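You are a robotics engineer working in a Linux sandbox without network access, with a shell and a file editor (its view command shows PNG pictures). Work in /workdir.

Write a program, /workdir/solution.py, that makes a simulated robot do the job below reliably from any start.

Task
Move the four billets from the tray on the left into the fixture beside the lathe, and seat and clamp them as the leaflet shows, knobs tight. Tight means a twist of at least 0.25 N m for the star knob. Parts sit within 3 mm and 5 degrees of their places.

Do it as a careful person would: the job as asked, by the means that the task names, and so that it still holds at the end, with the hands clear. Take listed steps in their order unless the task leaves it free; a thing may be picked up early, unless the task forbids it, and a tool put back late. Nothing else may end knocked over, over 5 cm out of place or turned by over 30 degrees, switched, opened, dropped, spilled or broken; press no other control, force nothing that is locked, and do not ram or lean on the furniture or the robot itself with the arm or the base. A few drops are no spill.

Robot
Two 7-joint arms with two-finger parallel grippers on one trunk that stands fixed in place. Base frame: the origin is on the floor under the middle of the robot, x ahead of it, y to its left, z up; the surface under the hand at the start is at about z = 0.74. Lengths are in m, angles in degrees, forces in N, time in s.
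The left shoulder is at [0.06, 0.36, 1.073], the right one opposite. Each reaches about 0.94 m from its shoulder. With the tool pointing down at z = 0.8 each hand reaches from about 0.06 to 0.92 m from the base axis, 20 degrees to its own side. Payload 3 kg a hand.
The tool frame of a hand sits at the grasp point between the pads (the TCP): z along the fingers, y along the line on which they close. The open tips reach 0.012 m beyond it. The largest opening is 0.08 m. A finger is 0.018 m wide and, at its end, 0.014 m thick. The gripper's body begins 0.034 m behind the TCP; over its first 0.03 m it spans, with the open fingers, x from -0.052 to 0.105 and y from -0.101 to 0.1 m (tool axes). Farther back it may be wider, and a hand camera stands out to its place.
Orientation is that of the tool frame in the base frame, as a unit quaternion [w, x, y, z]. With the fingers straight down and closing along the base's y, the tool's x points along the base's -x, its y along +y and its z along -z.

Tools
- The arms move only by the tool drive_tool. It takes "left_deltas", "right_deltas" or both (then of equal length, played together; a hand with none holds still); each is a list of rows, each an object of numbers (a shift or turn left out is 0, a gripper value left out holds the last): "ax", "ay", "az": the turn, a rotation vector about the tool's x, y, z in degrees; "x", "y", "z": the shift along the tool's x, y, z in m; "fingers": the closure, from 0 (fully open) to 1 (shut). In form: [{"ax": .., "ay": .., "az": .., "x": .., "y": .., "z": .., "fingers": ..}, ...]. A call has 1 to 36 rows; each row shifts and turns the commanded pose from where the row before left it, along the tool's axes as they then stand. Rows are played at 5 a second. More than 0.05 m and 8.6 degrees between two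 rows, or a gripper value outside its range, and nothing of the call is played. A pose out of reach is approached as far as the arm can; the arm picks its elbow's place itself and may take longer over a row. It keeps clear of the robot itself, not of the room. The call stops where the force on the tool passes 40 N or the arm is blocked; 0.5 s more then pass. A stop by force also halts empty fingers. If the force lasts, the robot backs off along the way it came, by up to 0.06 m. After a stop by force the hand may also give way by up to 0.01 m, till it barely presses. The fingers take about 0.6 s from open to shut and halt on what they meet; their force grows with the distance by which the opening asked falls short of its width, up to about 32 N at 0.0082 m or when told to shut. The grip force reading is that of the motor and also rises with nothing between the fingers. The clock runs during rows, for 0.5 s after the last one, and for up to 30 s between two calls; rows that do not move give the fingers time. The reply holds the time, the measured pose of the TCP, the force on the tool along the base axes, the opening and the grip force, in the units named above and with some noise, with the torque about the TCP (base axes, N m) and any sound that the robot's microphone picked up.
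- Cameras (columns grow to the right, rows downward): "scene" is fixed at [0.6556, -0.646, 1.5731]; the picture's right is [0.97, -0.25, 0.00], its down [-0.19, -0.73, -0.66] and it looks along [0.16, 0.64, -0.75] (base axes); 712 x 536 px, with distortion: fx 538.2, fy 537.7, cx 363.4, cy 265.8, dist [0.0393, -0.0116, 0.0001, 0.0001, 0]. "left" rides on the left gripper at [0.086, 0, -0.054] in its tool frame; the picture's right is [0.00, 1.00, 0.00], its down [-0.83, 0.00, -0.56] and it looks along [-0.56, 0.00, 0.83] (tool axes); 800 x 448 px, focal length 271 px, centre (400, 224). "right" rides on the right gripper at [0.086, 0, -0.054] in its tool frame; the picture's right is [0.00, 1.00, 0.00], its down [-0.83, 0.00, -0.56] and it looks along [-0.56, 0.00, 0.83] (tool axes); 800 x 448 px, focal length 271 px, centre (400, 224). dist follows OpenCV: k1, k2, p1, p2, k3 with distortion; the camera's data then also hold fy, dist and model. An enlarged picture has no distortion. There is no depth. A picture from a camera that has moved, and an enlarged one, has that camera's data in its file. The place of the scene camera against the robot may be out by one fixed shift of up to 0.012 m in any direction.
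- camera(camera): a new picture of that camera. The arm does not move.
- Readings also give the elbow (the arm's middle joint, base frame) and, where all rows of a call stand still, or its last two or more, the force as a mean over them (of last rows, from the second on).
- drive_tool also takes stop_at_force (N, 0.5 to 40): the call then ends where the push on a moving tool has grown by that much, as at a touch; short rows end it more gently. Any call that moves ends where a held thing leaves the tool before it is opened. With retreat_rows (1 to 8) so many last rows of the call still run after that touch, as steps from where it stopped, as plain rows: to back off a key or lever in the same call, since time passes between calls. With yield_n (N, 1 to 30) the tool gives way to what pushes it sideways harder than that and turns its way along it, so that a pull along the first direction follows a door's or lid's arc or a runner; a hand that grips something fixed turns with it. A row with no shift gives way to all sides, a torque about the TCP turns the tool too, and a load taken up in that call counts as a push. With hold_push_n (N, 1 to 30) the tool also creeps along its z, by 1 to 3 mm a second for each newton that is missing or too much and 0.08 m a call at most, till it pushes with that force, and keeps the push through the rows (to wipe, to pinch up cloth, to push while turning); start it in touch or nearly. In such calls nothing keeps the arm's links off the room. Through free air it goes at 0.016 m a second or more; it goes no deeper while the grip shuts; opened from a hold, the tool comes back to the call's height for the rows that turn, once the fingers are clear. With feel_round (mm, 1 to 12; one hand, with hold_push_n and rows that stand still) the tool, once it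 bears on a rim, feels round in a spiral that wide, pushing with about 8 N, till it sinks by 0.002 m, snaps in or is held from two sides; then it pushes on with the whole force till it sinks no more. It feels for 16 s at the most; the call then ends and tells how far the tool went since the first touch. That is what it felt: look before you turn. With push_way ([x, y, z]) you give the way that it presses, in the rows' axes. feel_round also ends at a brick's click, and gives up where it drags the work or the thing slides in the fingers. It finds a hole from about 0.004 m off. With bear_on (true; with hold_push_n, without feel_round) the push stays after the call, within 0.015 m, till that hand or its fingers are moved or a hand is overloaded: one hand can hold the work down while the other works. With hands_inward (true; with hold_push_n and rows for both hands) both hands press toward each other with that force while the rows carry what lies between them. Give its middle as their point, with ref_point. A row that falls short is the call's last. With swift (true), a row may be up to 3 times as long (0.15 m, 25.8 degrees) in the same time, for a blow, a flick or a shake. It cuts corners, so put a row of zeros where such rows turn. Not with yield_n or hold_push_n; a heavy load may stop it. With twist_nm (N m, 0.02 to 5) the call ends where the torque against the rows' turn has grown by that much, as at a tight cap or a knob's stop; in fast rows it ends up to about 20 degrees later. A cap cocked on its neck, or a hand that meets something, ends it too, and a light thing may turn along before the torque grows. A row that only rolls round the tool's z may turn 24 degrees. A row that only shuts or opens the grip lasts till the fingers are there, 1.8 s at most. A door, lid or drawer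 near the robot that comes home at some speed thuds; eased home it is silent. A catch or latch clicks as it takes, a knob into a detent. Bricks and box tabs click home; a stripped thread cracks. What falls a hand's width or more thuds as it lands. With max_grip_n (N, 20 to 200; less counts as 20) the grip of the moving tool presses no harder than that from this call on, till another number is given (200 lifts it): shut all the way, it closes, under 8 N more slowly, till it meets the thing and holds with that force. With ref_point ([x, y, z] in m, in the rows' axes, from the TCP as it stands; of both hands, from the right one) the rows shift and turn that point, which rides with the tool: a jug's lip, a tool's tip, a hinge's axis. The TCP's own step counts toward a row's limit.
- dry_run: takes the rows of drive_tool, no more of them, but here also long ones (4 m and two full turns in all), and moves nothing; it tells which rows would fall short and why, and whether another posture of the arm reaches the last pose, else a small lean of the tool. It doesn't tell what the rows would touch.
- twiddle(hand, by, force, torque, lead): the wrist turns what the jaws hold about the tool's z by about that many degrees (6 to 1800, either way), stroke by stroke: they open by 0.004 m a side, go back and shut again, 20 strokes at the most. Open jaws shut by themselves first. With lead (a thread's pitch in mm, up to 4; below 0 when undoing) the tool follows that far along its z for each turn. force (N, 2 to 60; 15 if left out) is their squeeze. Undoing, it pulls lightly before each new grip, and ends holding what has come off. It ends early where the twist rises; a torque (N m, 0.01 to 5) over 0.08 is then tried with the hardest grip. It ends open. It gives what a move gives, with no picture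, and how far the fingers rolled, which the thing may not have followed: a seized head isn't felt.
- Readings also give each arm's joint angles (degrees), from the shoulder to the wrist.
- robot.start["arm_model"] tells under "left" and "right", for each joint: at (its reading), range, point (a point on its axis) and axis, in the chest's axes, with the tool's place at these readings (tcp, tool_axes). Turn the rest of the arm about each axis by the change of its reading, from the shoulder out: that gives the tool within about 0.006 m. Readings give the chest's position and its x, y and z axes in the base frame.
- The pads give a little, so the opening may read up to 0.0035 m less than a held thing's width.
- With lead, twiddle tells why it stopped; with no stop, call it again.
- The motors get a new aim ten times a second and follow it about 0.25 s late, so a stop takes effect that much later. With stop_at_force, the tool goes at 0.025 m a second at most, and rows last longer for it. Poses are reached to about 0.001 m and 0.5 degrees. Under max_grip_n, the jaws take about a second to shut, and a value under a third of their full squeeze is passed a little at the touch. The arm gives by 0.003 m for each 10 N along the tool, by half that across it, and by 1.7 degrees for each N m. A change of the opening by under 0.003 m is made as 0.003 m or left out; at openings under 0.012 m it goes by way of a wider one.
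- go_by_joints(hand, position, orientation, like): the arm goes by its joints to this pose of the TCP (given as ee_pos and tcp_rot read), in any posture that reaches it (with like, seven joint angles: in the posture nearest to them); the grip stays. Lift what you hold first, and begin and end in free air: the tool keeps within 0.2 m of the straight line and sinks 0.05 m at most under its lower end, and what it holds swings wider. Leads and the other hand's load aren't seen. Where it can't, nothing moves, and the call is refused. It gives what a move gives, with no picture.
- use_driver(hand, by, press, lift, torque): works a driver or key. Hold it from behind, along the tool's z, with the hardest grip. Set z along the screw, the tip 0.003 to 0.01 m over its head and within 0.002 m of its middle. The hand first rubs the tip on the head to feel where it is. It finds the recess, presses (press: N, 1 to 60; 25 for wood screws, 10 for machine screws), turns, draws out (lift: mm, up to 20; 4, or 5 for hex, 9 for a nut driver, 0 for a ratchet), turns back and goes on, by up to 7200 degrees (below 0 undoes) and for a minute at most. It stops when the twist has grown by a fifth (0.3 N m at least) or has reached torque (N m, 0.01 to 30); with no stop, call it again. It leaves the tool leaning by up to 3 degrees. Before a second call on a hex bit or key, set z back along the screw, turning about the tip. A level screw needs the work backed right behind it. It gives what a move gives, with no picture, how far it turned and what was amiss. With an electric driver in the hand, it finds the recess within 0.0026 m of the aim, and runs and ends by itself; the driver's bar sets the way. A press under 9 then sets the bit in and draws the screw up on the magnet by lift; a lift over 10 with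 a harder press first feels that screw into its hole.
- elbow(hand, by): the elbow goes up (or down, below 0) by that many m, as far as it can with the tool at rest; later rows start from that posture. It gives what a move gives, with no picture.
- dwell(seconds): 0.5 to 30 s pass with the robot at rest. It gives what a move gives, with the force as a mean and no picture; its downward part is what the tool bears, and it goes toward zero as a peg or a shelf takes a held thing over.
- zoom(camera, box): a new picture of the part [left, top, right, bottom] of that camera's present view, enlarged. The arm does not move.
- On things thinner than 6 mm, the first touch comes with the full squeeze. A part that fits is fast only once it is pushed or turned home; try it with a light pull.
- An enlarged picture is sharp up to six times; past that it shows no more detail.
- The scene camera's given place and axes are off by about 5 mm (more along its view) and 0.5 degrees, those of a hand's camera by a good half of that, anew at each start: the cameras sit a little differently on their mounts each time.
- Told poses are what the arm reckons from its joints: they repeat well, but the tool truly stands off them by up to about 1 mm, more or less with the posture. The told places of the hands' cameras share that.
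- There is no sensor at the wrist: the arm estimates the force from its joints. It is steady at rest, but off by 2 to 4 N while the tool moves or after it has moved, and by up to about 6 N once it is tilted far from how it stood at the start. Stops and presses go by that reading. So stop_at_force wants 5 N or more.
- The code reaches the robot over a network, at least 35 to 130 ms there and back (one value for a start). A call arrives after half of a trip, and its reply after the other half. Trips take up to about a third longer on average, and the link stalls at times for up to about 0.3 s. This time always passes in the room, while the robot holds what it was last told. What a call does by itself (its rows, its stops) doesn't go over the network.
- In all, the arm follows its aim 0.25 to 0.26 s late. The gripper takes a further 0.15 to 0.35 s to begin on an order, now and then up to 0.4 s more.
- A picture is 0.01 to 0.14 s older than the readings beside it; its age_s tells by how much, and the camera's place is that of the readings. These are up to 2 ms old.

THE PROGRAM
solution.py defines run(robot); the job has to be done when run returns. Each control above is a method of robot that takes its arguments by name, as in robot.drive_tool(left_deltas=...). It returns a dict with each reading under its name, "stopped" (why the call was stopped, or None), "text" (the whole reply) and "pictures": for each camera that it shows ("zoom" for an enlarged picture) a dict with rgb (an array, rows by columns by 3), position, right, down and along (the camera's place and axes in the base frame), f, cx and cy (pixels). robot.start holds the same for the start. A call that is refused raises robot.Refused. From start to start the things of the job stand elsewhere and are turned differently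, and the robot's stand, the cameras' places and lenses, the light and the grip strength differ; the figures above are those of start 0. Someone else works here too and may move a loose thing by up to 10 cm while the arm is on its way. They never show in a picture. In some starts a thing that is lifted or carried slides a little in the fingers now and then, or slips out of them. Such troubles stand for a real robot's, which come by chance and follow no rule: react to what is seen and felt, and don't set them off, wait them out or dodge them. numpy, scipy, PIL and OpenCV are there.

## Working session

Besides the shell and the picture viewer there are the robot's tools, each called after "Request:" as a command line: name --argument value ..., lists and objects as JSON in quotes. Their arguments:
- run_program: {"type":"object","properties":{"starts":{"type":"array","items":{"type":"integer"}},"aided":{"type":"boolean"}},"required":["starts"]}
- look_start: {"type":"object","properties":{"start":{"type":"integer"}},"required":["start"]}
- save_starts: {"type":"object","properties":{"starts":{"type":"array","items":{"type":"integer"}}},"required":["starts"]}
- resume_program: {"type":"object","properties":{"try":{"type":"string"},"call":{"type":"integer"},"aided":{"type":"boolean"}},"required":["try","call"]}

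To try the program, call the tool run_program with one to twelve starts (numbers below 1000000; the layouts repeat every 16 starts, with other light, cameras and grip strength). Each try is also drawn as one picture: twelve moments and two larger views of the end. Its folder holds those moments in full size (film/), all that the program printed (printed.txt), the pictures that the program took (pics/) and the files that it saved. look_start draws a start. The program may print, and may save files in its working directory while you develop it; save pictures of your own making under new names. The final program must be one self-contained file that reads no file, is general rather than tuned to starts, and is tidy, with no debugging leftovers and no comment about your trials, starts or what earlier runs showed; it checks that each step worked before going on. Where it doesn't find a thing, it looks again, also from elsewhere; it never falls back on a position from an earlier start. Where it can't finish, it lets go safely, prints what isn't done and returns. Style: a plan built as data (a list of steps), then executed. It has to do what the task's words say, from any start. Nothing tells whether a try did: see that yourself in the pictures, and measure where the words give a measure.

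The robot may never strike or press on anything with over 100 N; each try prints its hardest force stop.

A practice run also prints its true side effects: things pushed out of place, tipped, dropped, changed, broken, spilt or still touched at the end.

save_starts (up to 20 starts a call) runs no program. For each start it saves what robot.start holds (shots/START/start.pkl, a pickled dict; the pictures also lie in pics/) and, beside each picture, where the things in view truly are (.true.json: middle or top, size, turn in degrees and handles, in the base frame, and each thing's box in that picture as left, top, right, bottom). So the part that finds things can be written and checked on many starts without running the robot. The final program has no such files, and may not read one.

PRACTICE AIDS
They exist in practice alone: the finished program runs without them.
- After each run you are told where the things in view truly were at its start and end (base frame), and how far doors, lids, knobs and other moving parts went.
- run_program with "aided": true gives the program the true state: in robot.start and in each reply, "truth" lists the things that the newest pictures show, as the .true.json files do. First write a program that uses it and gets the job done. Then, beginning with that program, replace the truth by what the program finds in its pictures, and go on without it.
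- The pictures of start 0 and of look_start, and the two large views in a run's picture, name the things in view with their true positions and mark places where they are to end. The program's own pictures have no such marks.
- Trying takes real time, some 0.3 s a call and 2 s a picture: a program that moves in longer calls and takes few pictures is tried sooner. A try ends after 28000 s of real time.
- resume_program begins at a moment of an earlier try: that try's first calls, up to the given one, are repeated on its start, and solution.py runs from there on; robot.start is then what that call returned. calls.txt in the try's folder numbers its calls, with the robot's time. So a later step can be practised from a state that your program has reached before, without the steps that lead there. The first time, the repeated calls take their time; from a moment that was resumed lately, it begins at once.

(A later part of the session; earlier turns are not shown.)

```bash
cd /workdir; cat src/g_moves.py
```

```text
# ---------------------------------------------------------------- choosing how to move a part

SPARE_TO_TAKE, SPARE_TO_LET_GO = 0.014, 0.008  # opening of the jaws beyond a part's width
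SET_DOWN_GAP = 0.002
GOOD_ENOUGH = 0.12, 0.015, 0.004  # the merit that ends the search for a way with no stopover, with one and with two
DETOUR = 0.35  # what a stopover leaves of the merit
EASY_REACH = 0.85  # level distance from a shoulder
HOOK = frame(tilt=-15) @ frame((-0.053, 0, 0.014))  # a strap's pose from the mouth of the bore that its foot is in


@dataclass
class Goal:
    arm: Arm
    target: np.ndarray  # the part's pose where it is let go,
    rest: np.ndarray  # and where it comes to rest
    final: bool  # whether that is its seat
    pull: np.ndarray  # the way by which it is drawn on from there instead, as a hook


@dataclass
class Move(Goal):
    merit: float
    thing: Thing
    width: float  # between the jaws
    held: np.ndarray  # the part's pose in the hand,
    start: np.ndarray  # and where it is taken


def merit_of(move):
    return move.merit if move else 0.0


def swept(points, way):
    """Where points are to something that moves along a way."""
    return np.vstack([points - way * share for share in np.linspace(0, 1, int(np.linalg.norm(way) / 0.012) + 1)])


def stances(part, pose, holds):
    """The hand's poses on a part: for each hold, one for each of the part's turns."""
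    if 3 < lean(pose) < 177 and not part.period or 45 < lean(pose) < 135 and part is KNOB:
        pose = pose @ frame(heading=bearing(pose[2, :3]))
    return pose @ part.turns @ holds[:, None]


def stand_off(hand, thing, by):
    """Where the open hand waits before it goes to a pose on a thing: above it, or behind it if the thing is tall."""
    tall = thing.skin[:, 2].max() > hand[2, 3] + 0.045
    return moved(hand, by * (hand[:3, 2] if tall else UP))


def ample(gap):
    """From 0 to 1: how easily a hand gets by with this much room."""
    return np.clip((gap - 0.0005) / 0.008, 0, 1)


def promise(bench, arm, hand, poses):
    """The merit that hand poses would have on a bare bench."""
    return arm.comfort(poses) * ample((poses[..., 2, :3] @ hand.skin.T).min(-1) + poses[..., 2, 3] - bench.level)


def best_stance(bench, arm, hand, poses, points, to_beat=0.0):
    """The merit and the pose of the best of these hand poses for reach and for room."""
    bounds, best = promise(bench, arm, hand, poses), (0.0, None)
    for index in np.argsort(-bounds):
        if bounds[index] <= max(best[0], to_beat):
            break
        pose = poses[index]
        merit = min(bounds[index], arm.comfort(pose) * ample(bench.arm_gap(arm, hand, pose, points)))
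        if merit > best[0]:
            best = max(best, (merit * np.clip(bench.gap(hand, pose, bench.clutter) / 0.004, 0.1, 1), pose), key=first)
    return best


def best_move(bench, thing, goals, to_beat=0.0):
    """The best move of a thing to any of these goals; None if none has enough merit."""
    part, best = thing.part, None
    without = bench.obstacles(thing)
    everything = np.vstack([without, thing.skin])
    for goal in goals:
        arm, beside = goal.arm, swept(without, goal.pull)
        for grip in part.grips[:1] if goal.final else part.grips:
            picks, puts = stances(part, thing.pose, grip.holds), stances(part, goal.target, grip.holds)
            taking, leaving = Hand(grip.width + SPARE_TO_TAKE), Hand(grip.width + SPARE_TO_LET_GO)
            bounds = promise(bench, arm, taking, picks).max(1) * promise(bench, arm, leaving, puts).max(1)
            for index in np.argsort(-bounds):
                if bounds[index] <= to_beat:
                    break
                take, pick = best_stance(bench, arm, taking, picks[index], everything, to_beat)
                leave, put = best_stance(bench, arm, leaving, puts[index], beside, to_beat / take) if take > to_beat else (0, None)
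                if take * leave > to_beat:
                    held, to_beat = inverse(grip.holds[index]), take * leave
                    best = Move(arm, put @ held, goal.rest, goal.final, goal.pull, to_beat, thing, grip.width, held, pick @ held)
    return best


def stopovers(bench, arms, thing, postures):
    """Yields, for each place on the bench from which a thing may be taken anew, the goals of the arms."""
    points = np.vstack([bench.obstacles(thing), bench.clutter])
    for spot, (held, free) in itertools.product(bench.free_spots(arms, thing), postures):
        target, rest = raised(bench.resting(thing.part, spot, held), SET_DOWN_GAP), bench.resting(thing.part, spot, free)
        if Thing(thing.part, rest).gap(points) > 0.005:
            yield [Goal(arm, target, rest, False, np.zeros(3)) for arm in arms]


def hooks(bench, arms, thing):
    """Yields goals from which a strap, with a foot in the bore of a bush, can draw that bush into reach."""
    mouth = np.r_[thing.pose[:2, 3], thing.skin[:, 2].max()]
    clutter = bench.clutter[np.linalg.norm(bench.clutter - mouth, axis=1) > 0.04]
    arm = min(arms, key=lambda arm: np.linalg.norm(mouth - arm.shoulder))
    excess = np.linalg.norm((mouth - arm.shoulder)[:2]) - EASY_REACH
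    for swing in steps(45, 15) if thing.part.shape.bore and abs(thing.pose[2, 2]) > 0.95 and excess > 0.02 else ():
        outward = frame(mouth, bearing(mouth - arm.shoulder) + swing)
        pull = -outward[:3, 0] * excess / np.cos(np.radians(swing))
        points = swept(np.vstack([bench.obstacles(thing), clutter]), pull)
        if min(thing.gap(points), Thing(STRAP, outward @ HOOK).gap(points)) > 0.003:
            yield Goal(arm, outward @ HOOK, outward @ HOOK, False, pull)


def next_move(bench, arms, things, goals, stops=2, to_beat=0.0):
    """The move that brings one of these things to a goal, or else the first move of a way there; None if there is none."""
    best = max((best_move(bench, thing, goals, to_beat) for thing in things), key=merit_of, default=None)
    for later_stops, thing in itertools.product(range(stops), things):
        if best and (best.merit > GOOD_ENOUGH[later_stops] or later_stops and lean(best.start) < 30):
            break
        for stopover in stopovers(bench, arms, thing, thing.part.stopovers[later_stops]):
            bar = max(merit_of(best), to_beat) / DETOUR
            if move := best_move(bench, thing, stopover, bar / DETOUR ** later_stops):
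                laid_out, thing.pose = thing.pose, move.rest
                move.merit *= DETOUR * merit_of(next_move(bench, arms, [thing], goals, later_stops, bar / move.merit))
                thing.pose = laid_out
                best = max(best, move, key=merit_of)
                if best is move and move.merit > GOOD_ENOUGH[later_stops + 1]:
                    break
    return best


def move_aside(bench, arms, things):
    """A move to a stopover for the first of these things that has one; None if none has."""
    moves = (best_move(bench, thing, itertools.chain(*stopovers(bench, arms, thing, postures)))
             for thing in things for postures in thing.part.stopovers)
    return next(filter(None, moves), None)
```

```bash
cd /workdir; cat src/h_job.py
```

```text
# ---------------------------------------------------------------- doing the job

TABLE_HEIGHT = 0.74
FIXTURE_VIEWS = [(0.24, 65, -5), (0.28, 0, 15), (0.26, 0, -20), (0.24, -60, -10), (0.24, -115, 0)]  # away, swing, tilt
SURVEY_VIEWS = [(0.36, 0, -15), (0.30, -50, -15), (0.32, 45, -10), (0.26, -10, 5), (0.30, -100, -20)]
CLOSE_VIEW = (0.225, 0, -10)  # it keeps the hand above the tallest part
ATTEMPTS = 12
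ABOVE_STUDS = 0.095  # over the plate; from there no stud hides a held part from the camera
HOLD_SPREAD = [0.0025, 0.0018, 0.002, 0.5, 3, 3]


class Job:
    def __init__(self, robot):
        self.robot = robot
        self.arms = [Arm(robot, "right"), Arm(robot, "left")]
        self.bench = None
        self.views = itertools.cycle(SURVEY_VIEWS)
        self.focus = None  # where the part in work was last known to be
        self.done = 0  # steps of the plan

    # ---- getting about

    def go(self, arm, goal):
        for each in self.arms:
            if each is not arm or each.wound() > 50 and not each.load:
                self.park(each)
        self.go_alone(arm, goal)

    def park(self, arm):
        if distance(arm.pose, arm.rest) > 0.01:
            self.go_alone(arm, arm.rest)
        if arm.wound() > 15:
            arm.unwind()

    def go_alone(self, arm, goal):
        up, *across, down = self.bench.route(arm, goal) if self.bench else [arm.pose, goal, goal]
        arm.travel((up, 0.08), *[(corner, 0.08 if arm.load else 0.22) for corner in across], (down, 0.08))

    def view(self, arm, target, view):
        self.go(arm, arm.viewpoint(target, *view))
        return arm.look()

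    def nearest_arm(self, spot):
        return min(self.arms, key=lambda arm: np.linalg.norm(arm.shoulder - spot))

    # ---- finding things

    def find_fixture(self):
        height = TABLE_HEIGHT + PLATE[2]
        at_start = (arm.picture(self.robot.start["pictures"][arm.name]) for arm in self.arms)
        elsewhere = (self.view(arm, np.array([0.75, aside * arm.side, height]), view)
                     for view in SURVEY_VIEWS[:3] for arm in self.arms for aside in (0.1, 0.35))
        for picture in itertools.chain(at_start, elsewhere):
            fixture = find_fixture(picture, height)
            if fixture is not None:
                return fixture
        raise Trouble("the fixture is nowhere to be seen")

    def calibrate(self, arm, rough):
        """Finds the fixture exactly, together with the place and the colour cast of the arm's camera."""
        for extra in (0.0, 0.04):
            pictures = [self.view(arm, rough[:3, 3], (away + extra, swing, tilt)) for away, swing, tilt in FIXTURE_VIEWS]
            fixture = reconcile(pictures, rough)
            if all((likeness([picture], FIXTURE, fixture, []) or 0) > LIKELY for picture in pictures):
                around = apply(fixture, ring(0.17, 72) - PLATE[2] * UP)
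                wood = np.vstack([picture.colours(around)[picture.shows(around, [(FIXTURE.solids, fixture)])]
                                  for picture in pictures])
                arm.fixture, arm.mount, arm.balance = fixture, pictures[0].mount, arm.balance * WOOD / np.median(wood, 0)
                for picture in pictures:
                    picture.balance = arm.balance
                return pictures
        raise Trouble(f"the {arm.name} camera's pictures of the fixture do not agree")

    def side_of(self, arm):
        return self.bench.fixture[:3, 3] + (0, 0.27 * arm.side, -0.01)

    def prepare(self):
        rough = self.find_fixture()
        close, wide = [], []
        for arm in self.arms:
            arm.set_fingers(OPENING)
            close += self.calibrate(arm, rough)
            self.bench = Bench(arm.fixture)
            wide += [self.view(arm, self.side_of(arm), view) for view in SURVEY_VIEWS[:2]]
        self.bench.take_stock(wide)
        self.bench.chart(close + wide)
        self.look_round([])

    def look_round(self, spots):
        """Takes stock anew at these spots, and then elsewhere for as long as any part is missing."""
        bench = self.bench
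        elsewhere = [self.side_of(arm) for arm in self.arms] + [bench.fixture[:3, 3]]
        for count, spot in enumerate(spots + elsewhere):
            if count >= len(spots) and not any(bench.missing(part) for part in PARTS):
                return
            pictures = [self.view(self.nearest_arm(spot), spot, next(self.views)) for _ in range(2)]
            bench.forget(pictures, near=spots[count:])
            for thing in bench.strays(pictures, spot):
                bench.things.append(thing)
                self.sees(self.close_in(thing.pose), thing, pictures)
            bench.chart(pictures)

    def close_in(self, pose):
        arm = self.nearest_arm(pose[:3, 3])
        self.go(arm, arm.viewpoint(pose[:3, 3], *CLOSE_VIEW))
        return arm

    def sees(self, arm, thing, earlier=()):
        """Measures a thing that should lie near where it is thought to be; forgets it if it does not.
        One that only earlier pictures from afar vouch for has to show plainly."""
        picture, screens, part = arm.look(), self.bench.screens(thing), thing.part
        _, thing.pose = measure([picture, *earlier], part, thing.pose, screens)
        if earlier and part is STRAP:
            thing.pose = right_way_up([picture, *earlier], thing.pose, screens)
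        self.bench.things.remove(thing)
        score = likeness([picture], part.shape, thing.pose, screens) or 0.0
        if self.bench.plausible([picture], part, thing.pose, 0.004, LIKELY) if earlier else score > 0.9 * LIKELY:
            self.bench.things.append(thing)
        return thing in self.bench.things

    def check_on(self, arm, thing):
        if not self.sees(arm, thing):
            raise Trouble(f"the {thing.part.name} is not where it should be")

    def check_hold(self, arm):
        """Measures how the part sits in the jaws; gives the shift by which the same picture corrects the fixture."""
        move, hand, picture = arm.load, arm.measured(), arm.look()
        part, screens = move.thing.part, self.bench.screens(move.thing)
        poses = [hand @ frame(tilt=tilt) @ move.held @ spin for tilt in steps(30, 3) for spin in spins(part)]
        slides = np.arange(-0.004, 0.012, 0.0005)[:, None] * -hand[2, :3]
        score, pose = locate([picture], part.shape, poses, slides, screens, HOLD_SPREAD, hand[:3, :3])
        if score < 0.8 * LIKELY:
            raise Trouble(f"the {part.name} does not sit in the jaws as it should")
        move.held = inverse(hand) @ unspun(part, pose, hand @ move.held)
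        fixture = fit([picture], FIXTURE, arm.fixture, screens[1:] + [(part.shape.solids, pose)], [0.002] * 3 + [0] * 3)
        return (fixture - arm.fixture)[:3, 3]

    def is_at(self, arm, thing, step):
        self.check_on(arm, thing)
        seat = step.seat(arm.fixture)
        askew = wrapped(angles(thing.pose)[0] - angles(seat)[0], 180) if thing.part is STRAP else 0
        return distance(thing.pose, seat) < 0.0028 and lean(thing.pose) < 4 and abs(askew) < 4

    # ---- moving parts

    def reach_for(self, arm, grasp, thing):
        """Brings the open hand to a part, and remembers the place of anything that it meets instead."""
        arm.settle(stand_off(grasp, thing, 0.025))
        if arm.feel(grasp, 10) > 0.003:
            tips = grid([0], (arm.read("grip_width") / 2 + 0.007) * np.array([-1, 1]), [-0.012])
            self.bench.bumps.append(apply(arm.measured(), tips))
            raise Trouble(f"the hand met something on its way to the {thing.part.name}")
        arm.travel((grasp, 0.03))

    def take(self, move):
        """Tells whether the thing was still there to be taken as planned."""
        arm, thing, part = move.arm, move.thing, move.thing.part
        thing.pose, self.focus = move.start, move.start[:3, 3]
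        arm.set_fingers(move.width + SPARE_TO_TAKE)
        self.go(arm, stand_off(move.start @ inverse(move.held), thing, 0.05))
        self.check_on(arm, thing)
        found = unspun(part, thing.pose, move.start)
        if distance(found, move.start) > 0.004 or np.linalg.norm(turn_of(inverse(found) @ move.start)) > 6:
            return False
        self.reach_for(arm, found @ inverse(move.held), thing)
        if abs(arm.set_fingers(0) - move.width) > 0.004:
            raise Trouble(f"the jaws did not close on the {part.name}")
        arm.load = move
        self.bench.bumps.clear()
        return True

    def lower(self, move):
        """Brings the held part over its target, lines it up and lowers it."""
        arm, part = move.arm, move.thing.part
        travel = part.travel - part.drop if move.final else 0.004
        for _ in range(3):
            put = move.target @ inverse(move.held)
            above = arm.fixture[2, 3] + ABOVE_STUDS - put[2, 3] if move.final else LOW_CARRY
            self.go(arm, raised(put, max(travel + 0.008, above)))
            self.focus = move.target[:3, 3]
            shift = self.check_hold(arm)
            put = moved(move.target, shift * move.final) @ inverse(move.held)
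            hand = Hand(move.width + SPARE_TO_LET_GO)
            if not arm.comfort(put) or self.bench.arm_gap(arm, hand, put, self.bench.obstacles(move.thing)) < -0.002:
                raise Trouble(f"the {part.name} has slid too far in the jaws")
            arm.travel((raised(put, travel + 0.003), 0.08))
            arm.settle(arm.pose)
            there = arm.ease_down(put)
            if abs(arm.read("grip_width") - move.width) > 0.004:
                raise Trouble(f"the {part.name} has slipped out")
            if there:
                return
            arm.travel((raised(arm.pose, put[2, 3] + travel + 0.008 - arm.pose[2, 3]), 0.03))
        raise Trouble(f"the {part.name} does not go in")

    def let_go(self, arm, pose):
        thing = arm.load.thing
        arm.set_fingers(arm.load.width + SPARE_TO_LET_GO)
        thing.pose, arm.load = pose, None
        arm.travel((stand_off(arm.pose, thing, 0.05), 0.06))

    def shift(self, move):
        """Makes a move; tells whether its thing was there to be taken."""
        if not self.take(move):
            return False
        self.lower(move)
        if move.pull.any():
            self.draw_in(move)
        else:
            self.let_go(move.arm, move.rest)
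        return True

    def seat(self, step):
        """Makes one move toward seating a part; tells whether it is seated."""
        part, seat = step.part, step.seat(self.bench.fixture)
        loose = self.bench.loose(part)
        if not loose:
            raise Trouble(f"no {part.name} is to be seen")
        thing = min(loose, key=lambda thing: distance(thing.pose, seat))
        if distance(thing.pose, seat) < 0.004:
            thing.seated = self.is_at(self.close_in(seat), thing, step)
            if thing.seated:
                return True
        goals = [Goal(arm, raised(step.seat(arm.fixture), part.drop), step.seat(arm.fixture), True, np.zeros(3)) for arm in self.arms]
        move = next_move(self.bench, self.arms, loose, goals)
        if not move:
            self.make_way(thing)
        elif self.shift(move) and move.final:
            move.thing.seated = self.is_at(move.arm, move.thing, step)
            return move.thing.seated
        return False

    def tighten(self, step):
        """Runs a knob down its stud, stroke by stroke, and pulls it up; tells whether it ends tight on its strap."""
        thing = self.bench.nearest(step.seat(self.bench.fixture))
        arm, grip = self.nearest_arm(thing.pose[:3, 3]), KNOB.grips[0]
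        self.focus = middle = step.seat(arm.fixture)[:3, 3] - grip.depth * UP
        begin, third, end = (frame(middle - share * STROKE_LEAD * UP, bearing(middle - arm.shoulder) + (0.5 - share) * STROKE,
                                   STROKE_TILT) for share in (0, 0.4, 1))
        arm.set_fingers(grip.width + SPARE_TO_TAKE)
        self.go(arm, raised(begin, 0.04))
        self.reach_for(arm, begin, thing)
        idle, resisted, twist = [], False, 0.0
        while twist < SURE_TWIST and len(idle) < STROKES:
            arm.settle(begin)
            idle.append(arm.read("moment")[2])
            if abs(arm.set_fingers(0) - grip.width) > 0.004:
                raise Trouble("the jaws did not close on the star knob")
            twist = arm.pull_up(third, np.mean(idle)) if resisted else 0.0
            resisted = not resisted and arm.follow(arm.line(begin, end, 0.01), twist_nm=SURE_TWIST)
            arm.set_fingers(grip.width + SPARE_TO_TAKE)
        arm.travel((raised(arm.pose, 0.05), 0.06))
        thing.pose = step.seat(arm.fixture)
        return self.is_at(arm, thing, step) and twist >= SURE_TWIST

    # ---- when things go wrong

    def make_way(self, thing):
        """Does something about a part that no hand can bring to its place."""
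        bench = self.bench
        goals = list(hooks(bench, self.arms, thing))
        if move := goals and next_move(bench, self.arms, bench.loose(STRAP), goals, stops=1):
            self.shift(move)
            return
        clamped = any(other.seated for other in bench.things if other.part is KNOB)
        known, bench.things = bench.things, [other for other in bench.things if other.seated and clamped]
        blocked, bench.things = move_aside(bench, self.arms, [thing]), known
        if not (blocked and self.dig_out(thing, clamped)):
            bench.bumps.clear()
            bench.things.remove(thing)
            raise Trouble(f"no hand can bring a {thing.part.name} to its place")

    def draw_in(self, move):
        """Pulls the bush that the held strap is hooked into, puts the strap down and looks where the bush is now."""
        arm, thing = move.arm, self.bench.nearest(move.target @ inverse(HOOK))
        arm.feel(moved(arm.pose, move.pull), 15)
        thing.pose = moved(thing.pose, move.pull)
        self.focus = thing.pose[:3, 3]
        arm.travel((raised(arm.pose, 0.03), 0.04))
        self.set_down(arm)
        self.look_round([thing.pose[:3, 3]])

    def dig_out(self, thing, clamped):
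        """Sets a part aside, and before it what is in the way: its loose neighbours, then what was seated last."""
        for _ in range(ATTEMPTS):
            others = sorted((other for other in self.bench.others(thing) if not other.seated and thing.gap(other.skin) < 0.06),
                            key=lambda other: thing.gap(other.skin))
            if self.done and not clamped:
                others.append(self.bench.nearest(PLAN[self.done - 1].seat(self.bench.fixture)))
            move = move_aside(self.bench, self.arms, [thing, *others])
            if not move:
                break
            self.done, move.thing.seated = self.done - move.thing.seated, False
            if self.shift(move) and move.thing is thing:
                return True
        return False

    def free_hands(self):
        """Sets down what a hand still holds, and lifts the hands clear."""
        for arm in self.arms:
            if arm.load and abs(arm.set_fingers(0) - arm.load.width) < 0.004:
                self.set_down(arm)
            elif arm.load:
                self.bench.things.remove(arm.load.thing)
                self.focus, arm.load = arm.pose[:3, 3], None
            if distance(arm.pose, arm.rest) > 0.01:
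                arm.set_fingers(arm.read("grip_width") + SPARE_TO_LET_GO)
                self.park(arm)

    def set_down(self, arm):
        """Puts the held part on a free spot, upright if it can be, or else back where it came from."""
        move = arm.load
        thing, hold = move.thing, inverse(move.held)
        hand, points = Hand(move.width + SPARE_TO_LET_GO), self.bench.obstacles(thing)
        best, put, rest = 0.0, move.start @ hold, move.start
        for postures, worth in zip(thing.part.stopovers, (1.0, 0.01)):
            for goal, _ in stopovers(self.bench, self.arms, thing, postures):
                merit, pose = best_stance(self.bench, arm, hand, stances(thing.part, goal.target, hold[None])[0], points)
                if merit * worth > best:
                    best, put, rest = merit * worth, pose, goal.rest
        self.focus = put[:3, 3]
        self.go(arm, raised(put, 0.015))
        arm.feel(raised(put, -0.003), 7)
        self.let_go(arm, rest)

    def carry_out(self):
        """Works through the plan; after any trouble it frees the hands and looks round before it tries again."""
        attempts, troubled = [0] * len(PLAN), False
        while self.done < len(PLAN):
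            step = PLAN[self.done]
            attempts[self.done] += 1
            if attempts[self.done] > ATTEMPTS:
                raise Trouble(f"could not {step}")
            try:
                if troubled:
                    self.free_hands()
                    self.look_round([self.focus * [1, 1, 0] + self.bench.fixture[2, 3] * UP])
                    troubled = False
                if getattr(self, step.action)(step):
                    self.done += 1
                    print(f"done: {step}")
            except Trouble as trouble:
                print(f"{step}: {trouble}")
                troubled = True


def run(robot):
    job = Job(robot)
    try:
        job.prepare()
        job.carry_out()
    except (Trouble, robot.Refused) as trouble:
        print(f"Stopping: {trouble}")
        print("Not done: " + "; ".join(map(str, PLAN[job.done:])))
    for _ in range(3):
        try:
            job.free_hands()
            return
        except (Trouble, robot.Refused) as trouble:
            print(f"The hands are not clear yet: {trouble}")
```

```bash
cd /workdir; cat tmp/dev.py tmp/devwrap.py tmp/ed.py tmp/smoke.py tmp/mkres.py tmp/mkdrop.sh tmp/drop.py; ls runs | tail -30
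```

```text
import pickle,time,sys,glob
exec(''.join(open(f).read() for f in sorted(glob.glob('/workdir/src/?_*.py'))))
np.set_printoptions(suppress=True,linewidth=200,precision=2)
def pic(l,mount=np.eye(4),bal=np.full(3,1/255)): return Picture(l['pic'],mount,bal,(Hand(l['width']).in_view,l['pose']))
def draw(p,items,zoom=1,crop=None):
    im=(255*(p.rgb/255.)**0.6).astype(np.uint8)
    im=cv2.resize(im,None,fx=zoom,fy=zoom,interpolation=cv2.INTER_CUBIC)
    for shape,pose,screens in items:
        pts,_=p.edges(shape,pose,screens)
        for u,v in (p.project(apply(pose,pts))+.5)*zoom-.5: cv2.circle(im,(int(round(u)),int(round(v))),1 if zoom>1 else 0,(0,255,0),-1)
    if crop:
        c=(p.project(apply(items[0][1],[0,0,-.012]))*zoom).astype(int); w,h=crop
        im=cv2.getRectSubPix(im,(w,h),(float(c[0]),float(c[1])))
    return im
def save(ims,cols,name='a'):
    while len(ims)%cols: ims.append(0*ims[0])
    cv2.imwrite(f'/workdir/tmp/{name}.png',np.vstack([np.hstack(ims[i:i+cols]) for i in range(0,len(ims),cols)])[:,:,::-1])
PN={p.name:p for p in PARTS}
def tpose(t): return frame((*t['centre'][:2],t['foot_top_z'][1]),t['yaw']+(-15 if 'knob' in t['name'] else 90))
class Fake:
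    def __init__(s,st): s.start=st

def looks(run):
    f=open((glob.glob(f'/workdir/runs/{run}/looks.pkl') or glob.glob(f'/workdir/runs/{run}*/looks.pkl'))[0] if not run.endswith('pkl') else run,'rb'); out={}
    while True:
        try: l=pickle.load(f)
        except EOFError: return out
        out[l['call']]=l
def lpic(l):
    shot=dict(l['meta'],rgb=cv2.imdecode(l['png'],1))
    return Picture(shot,l['mount'],l['balance'],(Hand(l['width']).in_view,l['pose']))
def lbench(l):
    b=Bench(l['fixture']); b.things=[Thing(PN[n],p,s) for n,p,s in l['things']]; return b

def lchart(b,path):
    c=pickle.load(open(path if path.endswith('pkl') else f'/workdir/runs/{path}/chart.pkl','rb')); _,b.seen,b.bare,b.pale=c[:4]; b.chart([])


# ======================================================== DEV ONLY
import pickle as _pk, time as _tm, traceback as _tb
np.set_printoptions(suppress=True, linewidth=200, precision=1)
_T = open('trace.txt', 'w'); _S = open('looks.pkl', 'wb'); _G = dict(job=None, truth=[], t=0, calls=0, n=0, t0=_tm.time())
def _log(*a): print(f"[{_G['calls']} {_G['t']:.0f}s {_tm.time()-_G['t0']:.0f}r]", *a, file=_T, flush=True)
def _p(pose): return f"{pose[:3,3]*1000} {angles(pose)}"
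class _R:
    def __init__(s, r): s.r = r; s.start = r.start; s.Refused = r.Refused
    def __getattr__(s, k):
        def f(**kw):
            _G['calls'] += 1
            out = getattr(s.r, k)(**kw)
            _G['t'] = out.get('time', _G['t']); _G['truth'] = out.get('truth', _G['truth'])
            if out.get('stopped'): _log('   stop', k, out['stopped'][:150])
            if 'sound' in out or 'heard' in out.get('text', '') or 'thud' in out.get('text', ''): _log('   SOUND', out.get('sound') or out['text'][-200:])
            return out
        return f
def _truth(part, pose):
    c = apply(pose, (part.shape.skin.min(0) + part.shape.skin.max(0)) / 2)
    ts = [t for t in _G['truth'] if t['name'] == part.name]
    if not ts: return ''
    t = min(ts, key=lambda t: np.linalg.norm(t['centre'] - c))
    return f"err {(c - t['centre'])*1000} ttilt {t['tilt']}"
def _wrap(cls, name, after=None, before=None):
    old = getattr(cls, name)
    def new(self, *a, **k):
        if before: before(self, *a, **k)
        r = old(self, *a, **k)
        if after: after(r, self, *a, **k)
        return r
    setattr(cls, name, new)
def _keep(r, arm, shot):
    b = _G['job'].bench; _G['n'] += 1
    meta = {k: v for k, v in shot.items() if k != 'rgb'}
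    _pk.dump(dict(n=_G['n'], call=_G['calls'], hand=arm.name, meta=meta, png=cv2.imencode('.png', shot['rgb'])[1], mount=arm.mount, balance=arm.balance,
                  pose=arm.measured(), width=arm.read('grip_width'), fixture=arm.fixture, truth=_G['truth'],
                  load=arm.load and (arm.load.thing.part.name, arm.load.held),
                  things=b and [(t.part.name, t.pose, t.seated) for t in b.things]), _S); _S.flush()
_wrap(Arm, 'picture', _keep)
_wrap(Job, '__init__', lambda r, j, robot: _G.update(job=j))
_wrap(Job, 'calibrate', lambda r, j, arm, rough: _log('cal', arm.name, _p(arm.fixture), 'mount', arm.mount[:3, 3] * 1000, [round(likeness([p], FIXTURE, arm.fixture, []), 2) for p in r]))
def _stock(r, b, pictures, thorough=False):
    _log('stock', thorough, 'missing', [(p.name, b.missing(p)) for p in PARTS if b.missing(p)])
    for t in b.things:
        if not t.seated and (not thorough or id(t) not in _G.setdefault('known', {})): _G.setdefault('known', {})[id(t)] = t; _log('     ', t.part.name, _p(t.pose), f'lean {lean(t.pose):.0f}', _truth(t.part, t.pose))
_wrap(Bench, 'take_stock', _stock)
def _chart(r, b, pictures): _pk.dump((b.cells, b.seen, b.bare, b.pale, b.clutter, b.boards, b.top), open('chart.pkl', 'wb'))
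_wrap(Bench, 'chart', _chart)
_wrap(Bench, 'forget', lambda r, b, pictures, near: _log('stock True', 'missing', [(p.name, b.missing(p)) for p in PARTS if b.missing(p)]))
def _move(j, m):
    pick, put = m.start @ inverse(m.held), m.target @ inverse(m.held)
    _log('MOVE', m.arm.name, m.thing.part.name, 'final' if m.final else 'relay', round(m.merit, 2), f'w{m.width*1000:.0f} lean {lean(m.start):.0f}>{lean(m.target):.0f}', 'pick', _p(pick), f'sl {m.arm.slack(pick)*1000:.0f}', 'put', _p(put), f'sl {m.arm.slack(put)*1000:.0f}')
_wrap(Job, 'take', lambda r, j, m: _log('  took', r, m.arm.read('grip_width'), m.arm.read('grasp_force'), 'q3', round(m.arm.wound())), _move)
_measure = measure
def measure(*a, **k):
    r = _measure(*a, **k); _G['score'] = r[0]; return r
_locate = locate
def locate(*a, **k):
    r = _locate(*a, **k); _G['score'] = r[0]; return r
_wrap(Job, 'sees', lambda r, j, arm, t, e=(): _log('  seen' if e else '  on', r, t.part.name, f"{_G['score']:.2f}", _p(t.pose), f'lean {lean(t.pose):.0f}', _truth(t.part, t.pose)),
      lambda j, arm, t, e=(): e and _log('  stray', f"{likeness(e, t.part.shape, t.pose, j.bench.screens(t)):.2f}", _p(t.pose)))
_wrap(Job, 'check_hold', lambda r, j, arm: _log('  hold', f"{_G['score']:.2f}", 'loc', r * 1000, 'shift', (arm.load.held - _G['held'])[:3, 3] * 1000, 'turn', Rotation.from_matrix((arm.load.held @ inverse(_G['held']))[:3, :3]).as_rotvec(degrees=True), _truth(arm.load.thing.part, arm.measured() @ arm.load.held)),
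      lambda j, arm: _G.update(held=arm.load.held))
_wrap(Arm, 'feel', lambda r, arm, goal, force: _log('  feel', force, 'left', (arm.measured()[:3, 3] - goal[:3, 3]) * 1000, 'F', np.array(arm.read('contact_force'))))
_wrap(Arm, 'pull_up', lambda r, arm, g, idle: _log('  pull_up', round(r, 2), 'idle', round(idle, 2), 'left', round(angles(arm.pose)[0] - angles(g)[0]), 'F', np.array(arm.read('contact_force')), arm.read('grasp_force')))
_wrap(Arm, 'start_afresh', None, lambda arm: hasattr(arm, 'pose') and _log('   afresh', (arm.measured() - arm.pose)[:3, 3] * 1000, turn_of(inverse(arm.pose) @ arm.measured())))
_wrap(Job, 'is_at', lambda r, j, arm, t, step: _log('  is_at', r, _p(inverse(step.seat(arm.fixture)) @ t.pose)))
def _ease0(arm, goal): _G['c0'] = _G['calls']; _G['n0'] = len(arm.line(arm.pose, goal, 0.0025))
_wrap(Arm, 'ease_down', lambda r, arm, goal: _log('  ease', r, 'probes', _G['calls'] - _G['c0'] - _G['n0'], 'left', (arm.measured()[:3, 3] - goal[:3, 3]) * 1000, 'cmd', (arm.pose[:3, 3] - goal[:3, 3]) * 1000), _ease0)
_wrap(Arm, 'unwind', lambda r, arm: _log('  unwound', arm.name, _G['q'], '->', np.round(arm.read('joint angles'))), lambda arm: _G.update(q=np.round(arm.read('joint angles'))))
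_print = print
def print(*a, **k):
    if k: return _print(*a, **k)
    _log('##', *a, f"(score {_G.get('score', 0):.2f})")
    if not str(a[0]).startswith('done'): _print(*a)
_run = run
def run(robot):
    _pk.dump(dict(arm_model=robot.start['arm_model']), open('model.pkl', 'wb'))
    try: _run(_R(robot))
    except SystemExit: pass
    except Exception: _log(_tb.format_exc()); _print(_tb.format_exc()[-900:])
    _print(f"calls {_G['calls']} pics {_G['n']} sim {_G['t']:.0f}s real {_tm.time() - _G['t0']:.0f}s cpu {_tm.process_time():.0f}s mem {__import__('resource').getrusage(0).ru_maxrss // 1024}")
def sub(f,a,b):
    f='/workdir/src/'+f; s=open(f).read(); assert s.count(a)==1,(f,a,s.count(a)); open(f,'w').write(s.replace(a,b))
def between(f,a,b,new):
    f='/workdir/src/'+f; s=open(f).read(); i=s.index(a); j=s.index(b,i) if b else len(s); open(f,'w').write(s[:i]+new+s[j:])
# runs solution.py against a stub robot until the first picture is asked for
import pickle,os,numpy as np
os.makedirs('/tmp/smoke',exist_ok=True); os.chdir('/tmp/smoke')
class Done(BaseException): pass
class Stub:
    class Refused(Exception): pass
    def __init__(s): s.start=pickle.load(open('/workdir/shots/3/start.pkl','rb')); s.n=0
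    def drive_tool(s,**k):
        s.n+=1
        if s.n>1: raise Done
        return dict(s.start,stopped=None)
g={'__name__':'sol'}; exec(open('/workdir/solution.py').read(),g)
try: g['run'](Stub())
except Done: print('smoke ok')
# mkres.py RUN CALL [expfile] -> solution.py that resumes with the job's state as of the last picture before CALL
import sys,pickle,base64,subprocess,zlib,glob
run,call=sys.argv[1],int(sys.argv[2])
f=open(f'/workdir/runs/{run}/looks.pkl','rb'); last={}; things=None; ln=None
while True:
    try: l=pickle.load(f)
    except EOFError: break
    if l['call']<=call: last[l['hand']]=l; ln=l
lay=int(run.split('start')[1].split('_')[0])%16
mf=glob.glob(f'/workdir/runs/{run}/model.pkl')
st=pickle.load(open(mf[0] if mf else f'/workdir/shots/{lay}/start.pkl','rb'))

state=dict(model=st['arm_model'],arms={h:(l['mount'],l['balance'],l['fixture']) for h,l in last.items()},things=ln['things'],chart=pickle.load(open(f'/workdir/runs/{run}/chart.pkl','rb')))
subprocess.run(['/workdir/build.sh','dev'])
s=open('/workdir/solution.py').read()
s+=f'''
import base64 as _b, zlib as _z
_ST=_pk.loads(_z.decompress(_b.b64decode({base64.b64encode(zlib.compress(pickle.dumps(state)))!r})))
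PN={{p.name:p for p in PARTS}}
def _restore(job):
    for a in job.arms: a.mount,a.balance,a.fixture=_ST['arms'][a.name]
    b=job.bench=Bench(job.arms[1].fixture)
    b.things=[Thing(PN[n],p,s) for n,p,s in _ST['things']]
    _,b.seen,b.bare,b.pale=_ST['chart'][:4]; b.chart([])
    n=sum(t.seated for t in b.things); job.done=n+(n>11)
def experiment(job): pass
def _prep(job):
    _restore(job); experiment(job)
Job.prepare=_prep
_run2=run
def run(robot):
    robot.start.setdefault('arm_model',_ST['model'])
    _run2(robot)
class Enough(BaseException): pass
'''
if len(sys.argv)>3: s+=open(sys.argv[3]).read()
open('/workdir/solution.py','w').write(s)
#!/bin/bash
cd /workdir; ./build.sh dev; echo "DROP_P=dict(bush=$1,billet=$2,clamp=$3,knob=$4); DROP_MAX=${5:-6}" >> solution.py; cat tmp/drop.py >> solution.py

# ---- DEV: injected drops
_D = dict(rng=np.random.default_rng(int(1e4 * abs(sum(_ for _ in [0.0])))), due=False, n=0, p=DROP_P)
def _arm_drop(j, m):
    if _D['n'] == 0 and not _D.get('seeded'):
        _D['rng'] = np.random.default_rng(int(j.bench.fixture[0, 3] * 1e7) % 100000); _D['seeded'] = True
    _D['due'] = lean(m.start) < 5 and _D['n'] < DROP_MAX and id(m.thing) not in _D and _D['rng'].random() < _D['p'][m.thing.part.name.split()[-1]]
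_wrap(Job, 'lower', None, _arm_drop)
_follow = Arm.follow
def _dropping(arm, poses, **o):
    if not (_D['due'] and arm.load and len(poses) > 8): return _follow(arm, poses, **o)
    _D['due'] = False; _D['n'] += 1
    k = int(_D['rng'].integers(1, min(len(poses) - 3, 30)))
    rows = [arm.row_to(p) for p in poses[:k + 3]]; rows[k]['fingers'] = float(1 - (arm.load.width + 0.012) / 0.08) if arm.load.width < 0.06 else 0.0
    arm.drive(rows); arm.start_afresh()
    _log('DROP', arm.load.thing.part.name, _p(poses[k + 1] @ arm.load.held))
    return 'dropped it on purpose'
Arm.follow = _dropping
PLAN[:] = [s for s in PLAN if s.action == 'seat']
035_start12
036_start12
037_start77
038_start6
039_start6
040_start3
041_start106
041_start107
041_start108
041_start109
041_start110
041_start111
041_start112
041_start113
041_start114
041_start115
041_start116
041_start117
042_start0
042_start1
042_start11
042_start13
042_start2
042_start3
042_start4
042_start5
042_start8
042_start9
043_start13
044_start13
```

```bash
cd /workdir; ls runs/042_start9; grep -n "" runs/042_start9/trace.txt | sed -n 1,400p | grep -v "^.*on True" | head -90 | cut -c1-220
```

```text
calls.txt
chart.pkl
film
film.png
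looks.pkl
model.pkl
pics
printed.txt
solution.py
trace.txt
1:[12 20s 37r] cal right [780.4 -50.9 769.2] [0.1 0.  0. ] mount [-0.9  1.9  1.8] [0.76, 0.79, 0.79, 0.86, 0.84]
2:[28 54s 78r] cal left [780.7 -51.3 770. ] [-0.  0.  0.] mount [ 0.9  2.2 -4.1] [0.76, 0.78, 0.75, 0.76, 0.86]
3:[32 66s 138r] stock False missing []
4:[32 66s 138r]       star knob [ 624.8 -137.4  767.9] [56.9  0.   0. ] lean 0 err [-0.2 -2.4  1.4] ttilt 0
5:[32 66s 138r]       star knob [ 653.3 -245.3  768.3] [43.2  0.   0. ] lean 0 err [ 0.3 -2.3  1.8] ttilt 0
6:[32 66s 138r]       bronze seat bush [715.6 143.2 767.5] [0. 0. 0.] lean 0 err [-0.4 -1.8 -0.5] ttilt 0
7:[32 66s 138r]       bronze seat bush [885.2 139.7 767.6] [0. 0. 0.] lean 0 err [ 0.2 -1.3 -0.4] ttilt 0
8:[32 66s 138r]       black seat bush [627.3 122.2 767.8] [0. 0. 0.] lean 0 err [ 0.3 -1.8 -0.2] ttilt 0
9:[32 66s 138r]       black seat bush [803.5 156.1 767.4] [0. 0. 0.] lean 0 err [ 0.5 -1.9 -0.6] ttilt 0
10:[32 66s 138r]       short brass billet [708.6 293.6 805.4] [0. 0. 0.] lean 0 err [ 0.6 -1.4 -0.6] ttilt 0
11:[32 66s 138r]       short brass billet [806.5 367.1 804.8] [0. 0. 0.] lean 0 err [ 1.5 -0.9 -1.2] ttilt 0
12:[32 66s 138r]       long aluminium billet [720.9 379.3 818.3] [0. 0. 0.] lean 0 err [ 0.9 -0.7 -0.2] ttilt 0
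13:[32 66s 138r]       long aluminium billet [793.9 281.4 818.5] [0. 0. 0.] lean 0 err [ 0.9 -1.6  0. ] ttilt 0
14:[32 66s 138r]       strap clamp [ 813.  -281.8  767. ] [1.3 0.  0. ] lean 0 err [ 1.   0.2 -0.8] ttilt 0
15:[32 66s 138r]       strap clamp [ 814.9 -352.6  766.9] [1.3 0.  0. ] lean 0 err [ 0.9 -0.6 -0.8] ttilt 0
16:[32 66s 154r] MOVE left black seat bush final 0.07 w52 lean 0>0 pick [627.3 122.2 769.8] [-75.  18.   0.] sl 213 put [828.7  -1.3 786. ] [-15.  18.   0.] sl 7
17:[35 94s 172r]   on False black seat bush 0.06 [633.3 124.7 767.5] [-75.  -0.   0.] lean 0 err [-22.7 -52.3  -0.5] ttilt 0
18:[35 94s 172r] ## seat the far left black seat bush: the black seat bush is not where it should be (score 0.06)
19:[41 108s 185r] stock True missing [('black seat bush', 1)]
20:[42 134s 247r]   stray 0.89 [656.9 175.9 767.4] [0. 0. 0.]
21:[43 134s 250r]   seen True black seat bush 0.87 [656.9 175.9 768. ] [0. 0. 0.] lean 0 err [ 0.9 -1.1  0. ] ttilt 0
22:[43 134s 257r] MOVE left black seat bush final 0.06 w52 lean 0>0 pick [656.9 175.9 770. ] [-75.  18.   0.] sl 200 put [828.7  -1.3 786. ] [-15.  18.   0.] sl 7
24:[50 150s 269r]   feel 10 left [-0.5 -0.6  0.1] F [-1.7  0.   0.8]
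25:[51 151s 271r]   took True 0.051 37.4
26:[53 158s 283r]   hold 0.80 loc [-0.1  0.7  0.8] shift [-0.  -0.3 -0.2] turn [ 0.2 -0.  -0.1] err [ 0.8 -0.3  0.7] ttilt 0
27:[63 168s 296r]   ease True probes 0 left [ 0.3 -0.1 -0.5] cmd [0. 0. 0.]
29:[66 171s 300r]   is_at True [0.6 0.7 0.1] [0. 0. 0.]
30:[66 171s 300r] ## done: seat the far left black seat bush (score 0.76)
31:[66 171s 300r] MOVE left black seat bush final 0.48 w52 lean 0>0 pick [803.5 156.1 769.4] [-15.   0.   0.] sl 29 put [732.7  -1.3 786. ] [-45.   0.   0.] sl 39
33:[73 182s 310r]   feel 10 left [ 0.1  0.4 -0.2] F [-0.6  0.9  0.5]
34:[74 184s 312r]   took True 0.051 36.9
35:[76 190s 321r]   hold 0.66 loc [0.2 0.  0.2] shift [ 0.3  0.3 -0.1] turn [-0.1  0.1  0. ] err [ 1.1 -0.8 -0.2] ttilt 0
36:[84 197s 330r]   ease True probes 0 left [-0.   0.2  0.2] cmd [0. 0. 0.]
38:[87 200s 335r]   is_at True [-0.1  0.6  0.4] [0. 0. 0.]
39:[87 200s 335r] ## done: seat the near left black seat bush (score 0.73)
40:[87 200s 335r] MOVE right bronze seat bush final 0.15 w52 lean 0>0 pick [715.6 143.2 769.5] [45. 14.  0.] sl 17 put [ 828.5 -100.8  785.2] [ 0.1 14.   0. ] sl 33
42:[95 221s 354r]   feel 10 left [0.2 0.4 0.4] F [-1.2  0.  -0.4]
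43:[96 223s 355r]   took True 0.051 37.3
44:[99 233s 374r]   hold 0.82 loc [-0.6 -0.2  0.7] shift [ 0.3 -0.8 -0.1] turn [-0.4  0.3  0.1] err [-0.3 -0.4  0.1] ttilt 0
45:[109 242s 388r]   ease True probes 0 left [-0.4  0.1  0.2] cmd [0. 0. 0.]
47:[112 246s 393r]   is_at True [-0.   0.1  0.7] [0. 0. 0.]
48:[112 246s 393r] ## done: seat the far right bronze seat bush (score 0.81)
49:[112 246s 393r] MOVE left bronze seat bush final 0.13 w52 lean 0>0 pick [885.2 139.7 769.6] [-15.  24.   0.] sl 14 put [ 732.7 -101.3  786. ] [-0. 24.  0.] sl 43
51:[120 266s 410r]   feel 10 left [-0.2  0.2 -0.3] F [-0.4 -0.3  0.9]
52:[121 267s 412r]   took True 0.0513 36.9
53:[124 276s 427r]   hold 0.78 loc [0.1 0.7 0.5] shift [ 0.3 -0.2  0.3] turn [ 0.3  0.2 -0.1] err [ 1.2 -0.3  0.9] ttilt 0
54:[134 285s 440r]   ease True probes 0 left [-0.1  0.   0.9] cmd [0. 0. 0.]
56:[137 288s 444r]   is_at True [0.2 0.5 0.3] [0. 0. 0.]
57:[137 288s 444r] ## done: seat the near right bronze seat bush (score 0.81)
58:[137 288s 444r] MOVE left long aluminium billet final 0.5 w36 lean 0>0 pick [720.9 379.3 810.3] [-15.  24.   0.] sl 208 put [828.7  -1.3 819. ] [-15.  24.   0.] sl 26
60:[144 300s 455r]   feel 10 left [ 0.3  0.2 -0.6] F [ 0.4 -1.9  1.7]
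61:[145 302s 457r]   took True 0.0357 37.7
62:[148 312s 474r]   hold 0.70 loc [0.2 0.6 0.8] shift [ 0.3  0.1 -0.6] turn [-0.1 -0.   0. ] err [ 0.5 -0.9  0.4] ttilt 0
63:[164 325s 495r]   ease True probes 0 left [ 0.2 -0.2  0.1] cmd [0. 0. 0.]
65:[167 328s 500r]   is_at True [1.1 0.4 0.9] [0. 0. 0.]
66:[167 328s 500r] ## done: seat the far left long aluminium billet (score 0.79)
67:[167 328s 500r] MOVE left long aluminium billet final 0.82 w36 lean 0>0 pick [793.9 281.4 810.5] [-75.   0.   0.] sl 67 put [732.7  -1.3 819. ] [-45.   0.   0.] sl 42
69:[174 340s 511r]   feel 10 left [0.6 0.  0.3] F [-2.6 -0.2 -0.6]
70:[175 341s 513r]   took True 0.036 37.1
71:[177 347s 523r]   hold 0.75 loc [0.3 0.1 0.6] shift [0.1 0.5 0.3] turn [-0.6  0.3  0. ] err [ 0.9 -0.6  0.5] ttilt 1
72:[193 360s 546r]   ease True probes 0 left [-0.1  0.  -0.3] cmd [0. 0. 0.]
74:[196 363s 551r]   is_at True [ 0.3 -0.2  1.4] [0. 0. 0.]
75:[196 363s 551r] ## done: seat the near left long aluminium billet (score 0.80)
76:[196 363s 552r] MOVE left short brass billet relay 0.19 w30 lean 180>180 pick [708.6 293.6 779.4] [-75.   0.  -0.] sl 149 put [648.7  92.7 778. ] [-75.   0.  -0.] sl 154
78:[203 374s 562r]   feel 10 left [0.1 0.2 0.3] F [-1.3 -0.8  1. ]
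79:[204 376s 564r]   took True 0.0299 36.7
80:[206 380s 572r]   hold 0.79 loc [0. 0. 0.] shift [-0.1  0.8  1. ] turn [0.1 0.  0. ] err [ 0.7 -0.9  0.6] ttilt 0
81:[212 386s 580r]   ease True probes 0 left [-0.3  0.7  0.4] cmd [0. 0. 0.]
82:[214 389s 583r] MOVE right short brass billet final 0.68 w30 lean 0>0 pick [648.7  92.7 794. ] [105.  10.   0.] sl 72 put [ 828.5 -100.8  805.2] [ 0.1 10.   0. ] sl 25
84:[222 410s 601r]   feel 10 left [0.2 0.4 0.6] F [-0.7 -0.9 -0.3]
85:[223 411s 603r]   took True 0.0299 37.6
86:[226 421s 618r]   hold 0.82 loc [-0.4 -0.1  0.7] shift [ 0.5 -0.9 -0.6] turn [-0.1 -0.   0. ] err [ 0.7 -0.4 -0. ] ttilt 0
87:[242 434s 638r]   ease True probes 0 left [ 0.4 -0.2  0.5] cmd [0. 0. 0.]
89:[245 437s 642r]   is_at True [ 0.  -0.   1.2] [0. 0. 0.]
90:[245 437s 642r] ## done: seat the far right short brass billet (score 0.77)
91:[245 437s 642r] MOVE left short brass billet final 0.67 w30 lean 0>0 pick [806.5 367.1 796.8] [-15.  12.   0.] sl 94 put [ 732.7 -101.3  806. ] [-60.  12.   0.] sl 24
93:[253 456s 658r]   feel 10 left [-0.3  0.3  0.1] F [-0.9 -0.9  0.3]
94:[254 458s 661r]   took True 0.0296 36.7
95:[257 468s 678r]   hold 0.77 loc [0.2 0.4 0.5] shift [0.6 0.5 0.5] turn [-0.   0.2  0. ] err [ 0.6 -0.8  0.8] ttilt 0
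96:[273 481s 697r]   ease True probes 0 left [ 0.  -0.4  0.2] cmd [0. 0. 0.]
98:[276 484s 701r]   is_at True [ 0.3 -0.1  0.9] [0. 0. 0.]
99:[276 484s 701r] ## done: seat the near right short brass billet (score 0.78)
100:[276 484s 707r] MOVE right strap clamp final 0.07 w24 lean 0>0 pick [ 814.9 -352.6  761.9] [1.3 8.  0. ] sl 69 put [780.3  -0.9 835.7] [0.1 8.  0. ] sl 26
102:[284 508s 725r]   feel 10 left [-0.2 -0.6  0.2] F [-1.4  0.4  0.3]
103:[285 510s 727r]   took True 0.0241 37.0
104:[286 514s 738r]    SOUND 2821, -0.2458, 1.283]
105:right joints allow a turn about the tool's z of: [130.0, -260.0]
106:chest position: [-0.0001, 0.0, 1.073]
107:chest axes: [[1.0, 0.0, 0.0], [0.0, 1.0, 0.0], [0.0, 0.0, 1.0]]
108:heard: thud
```

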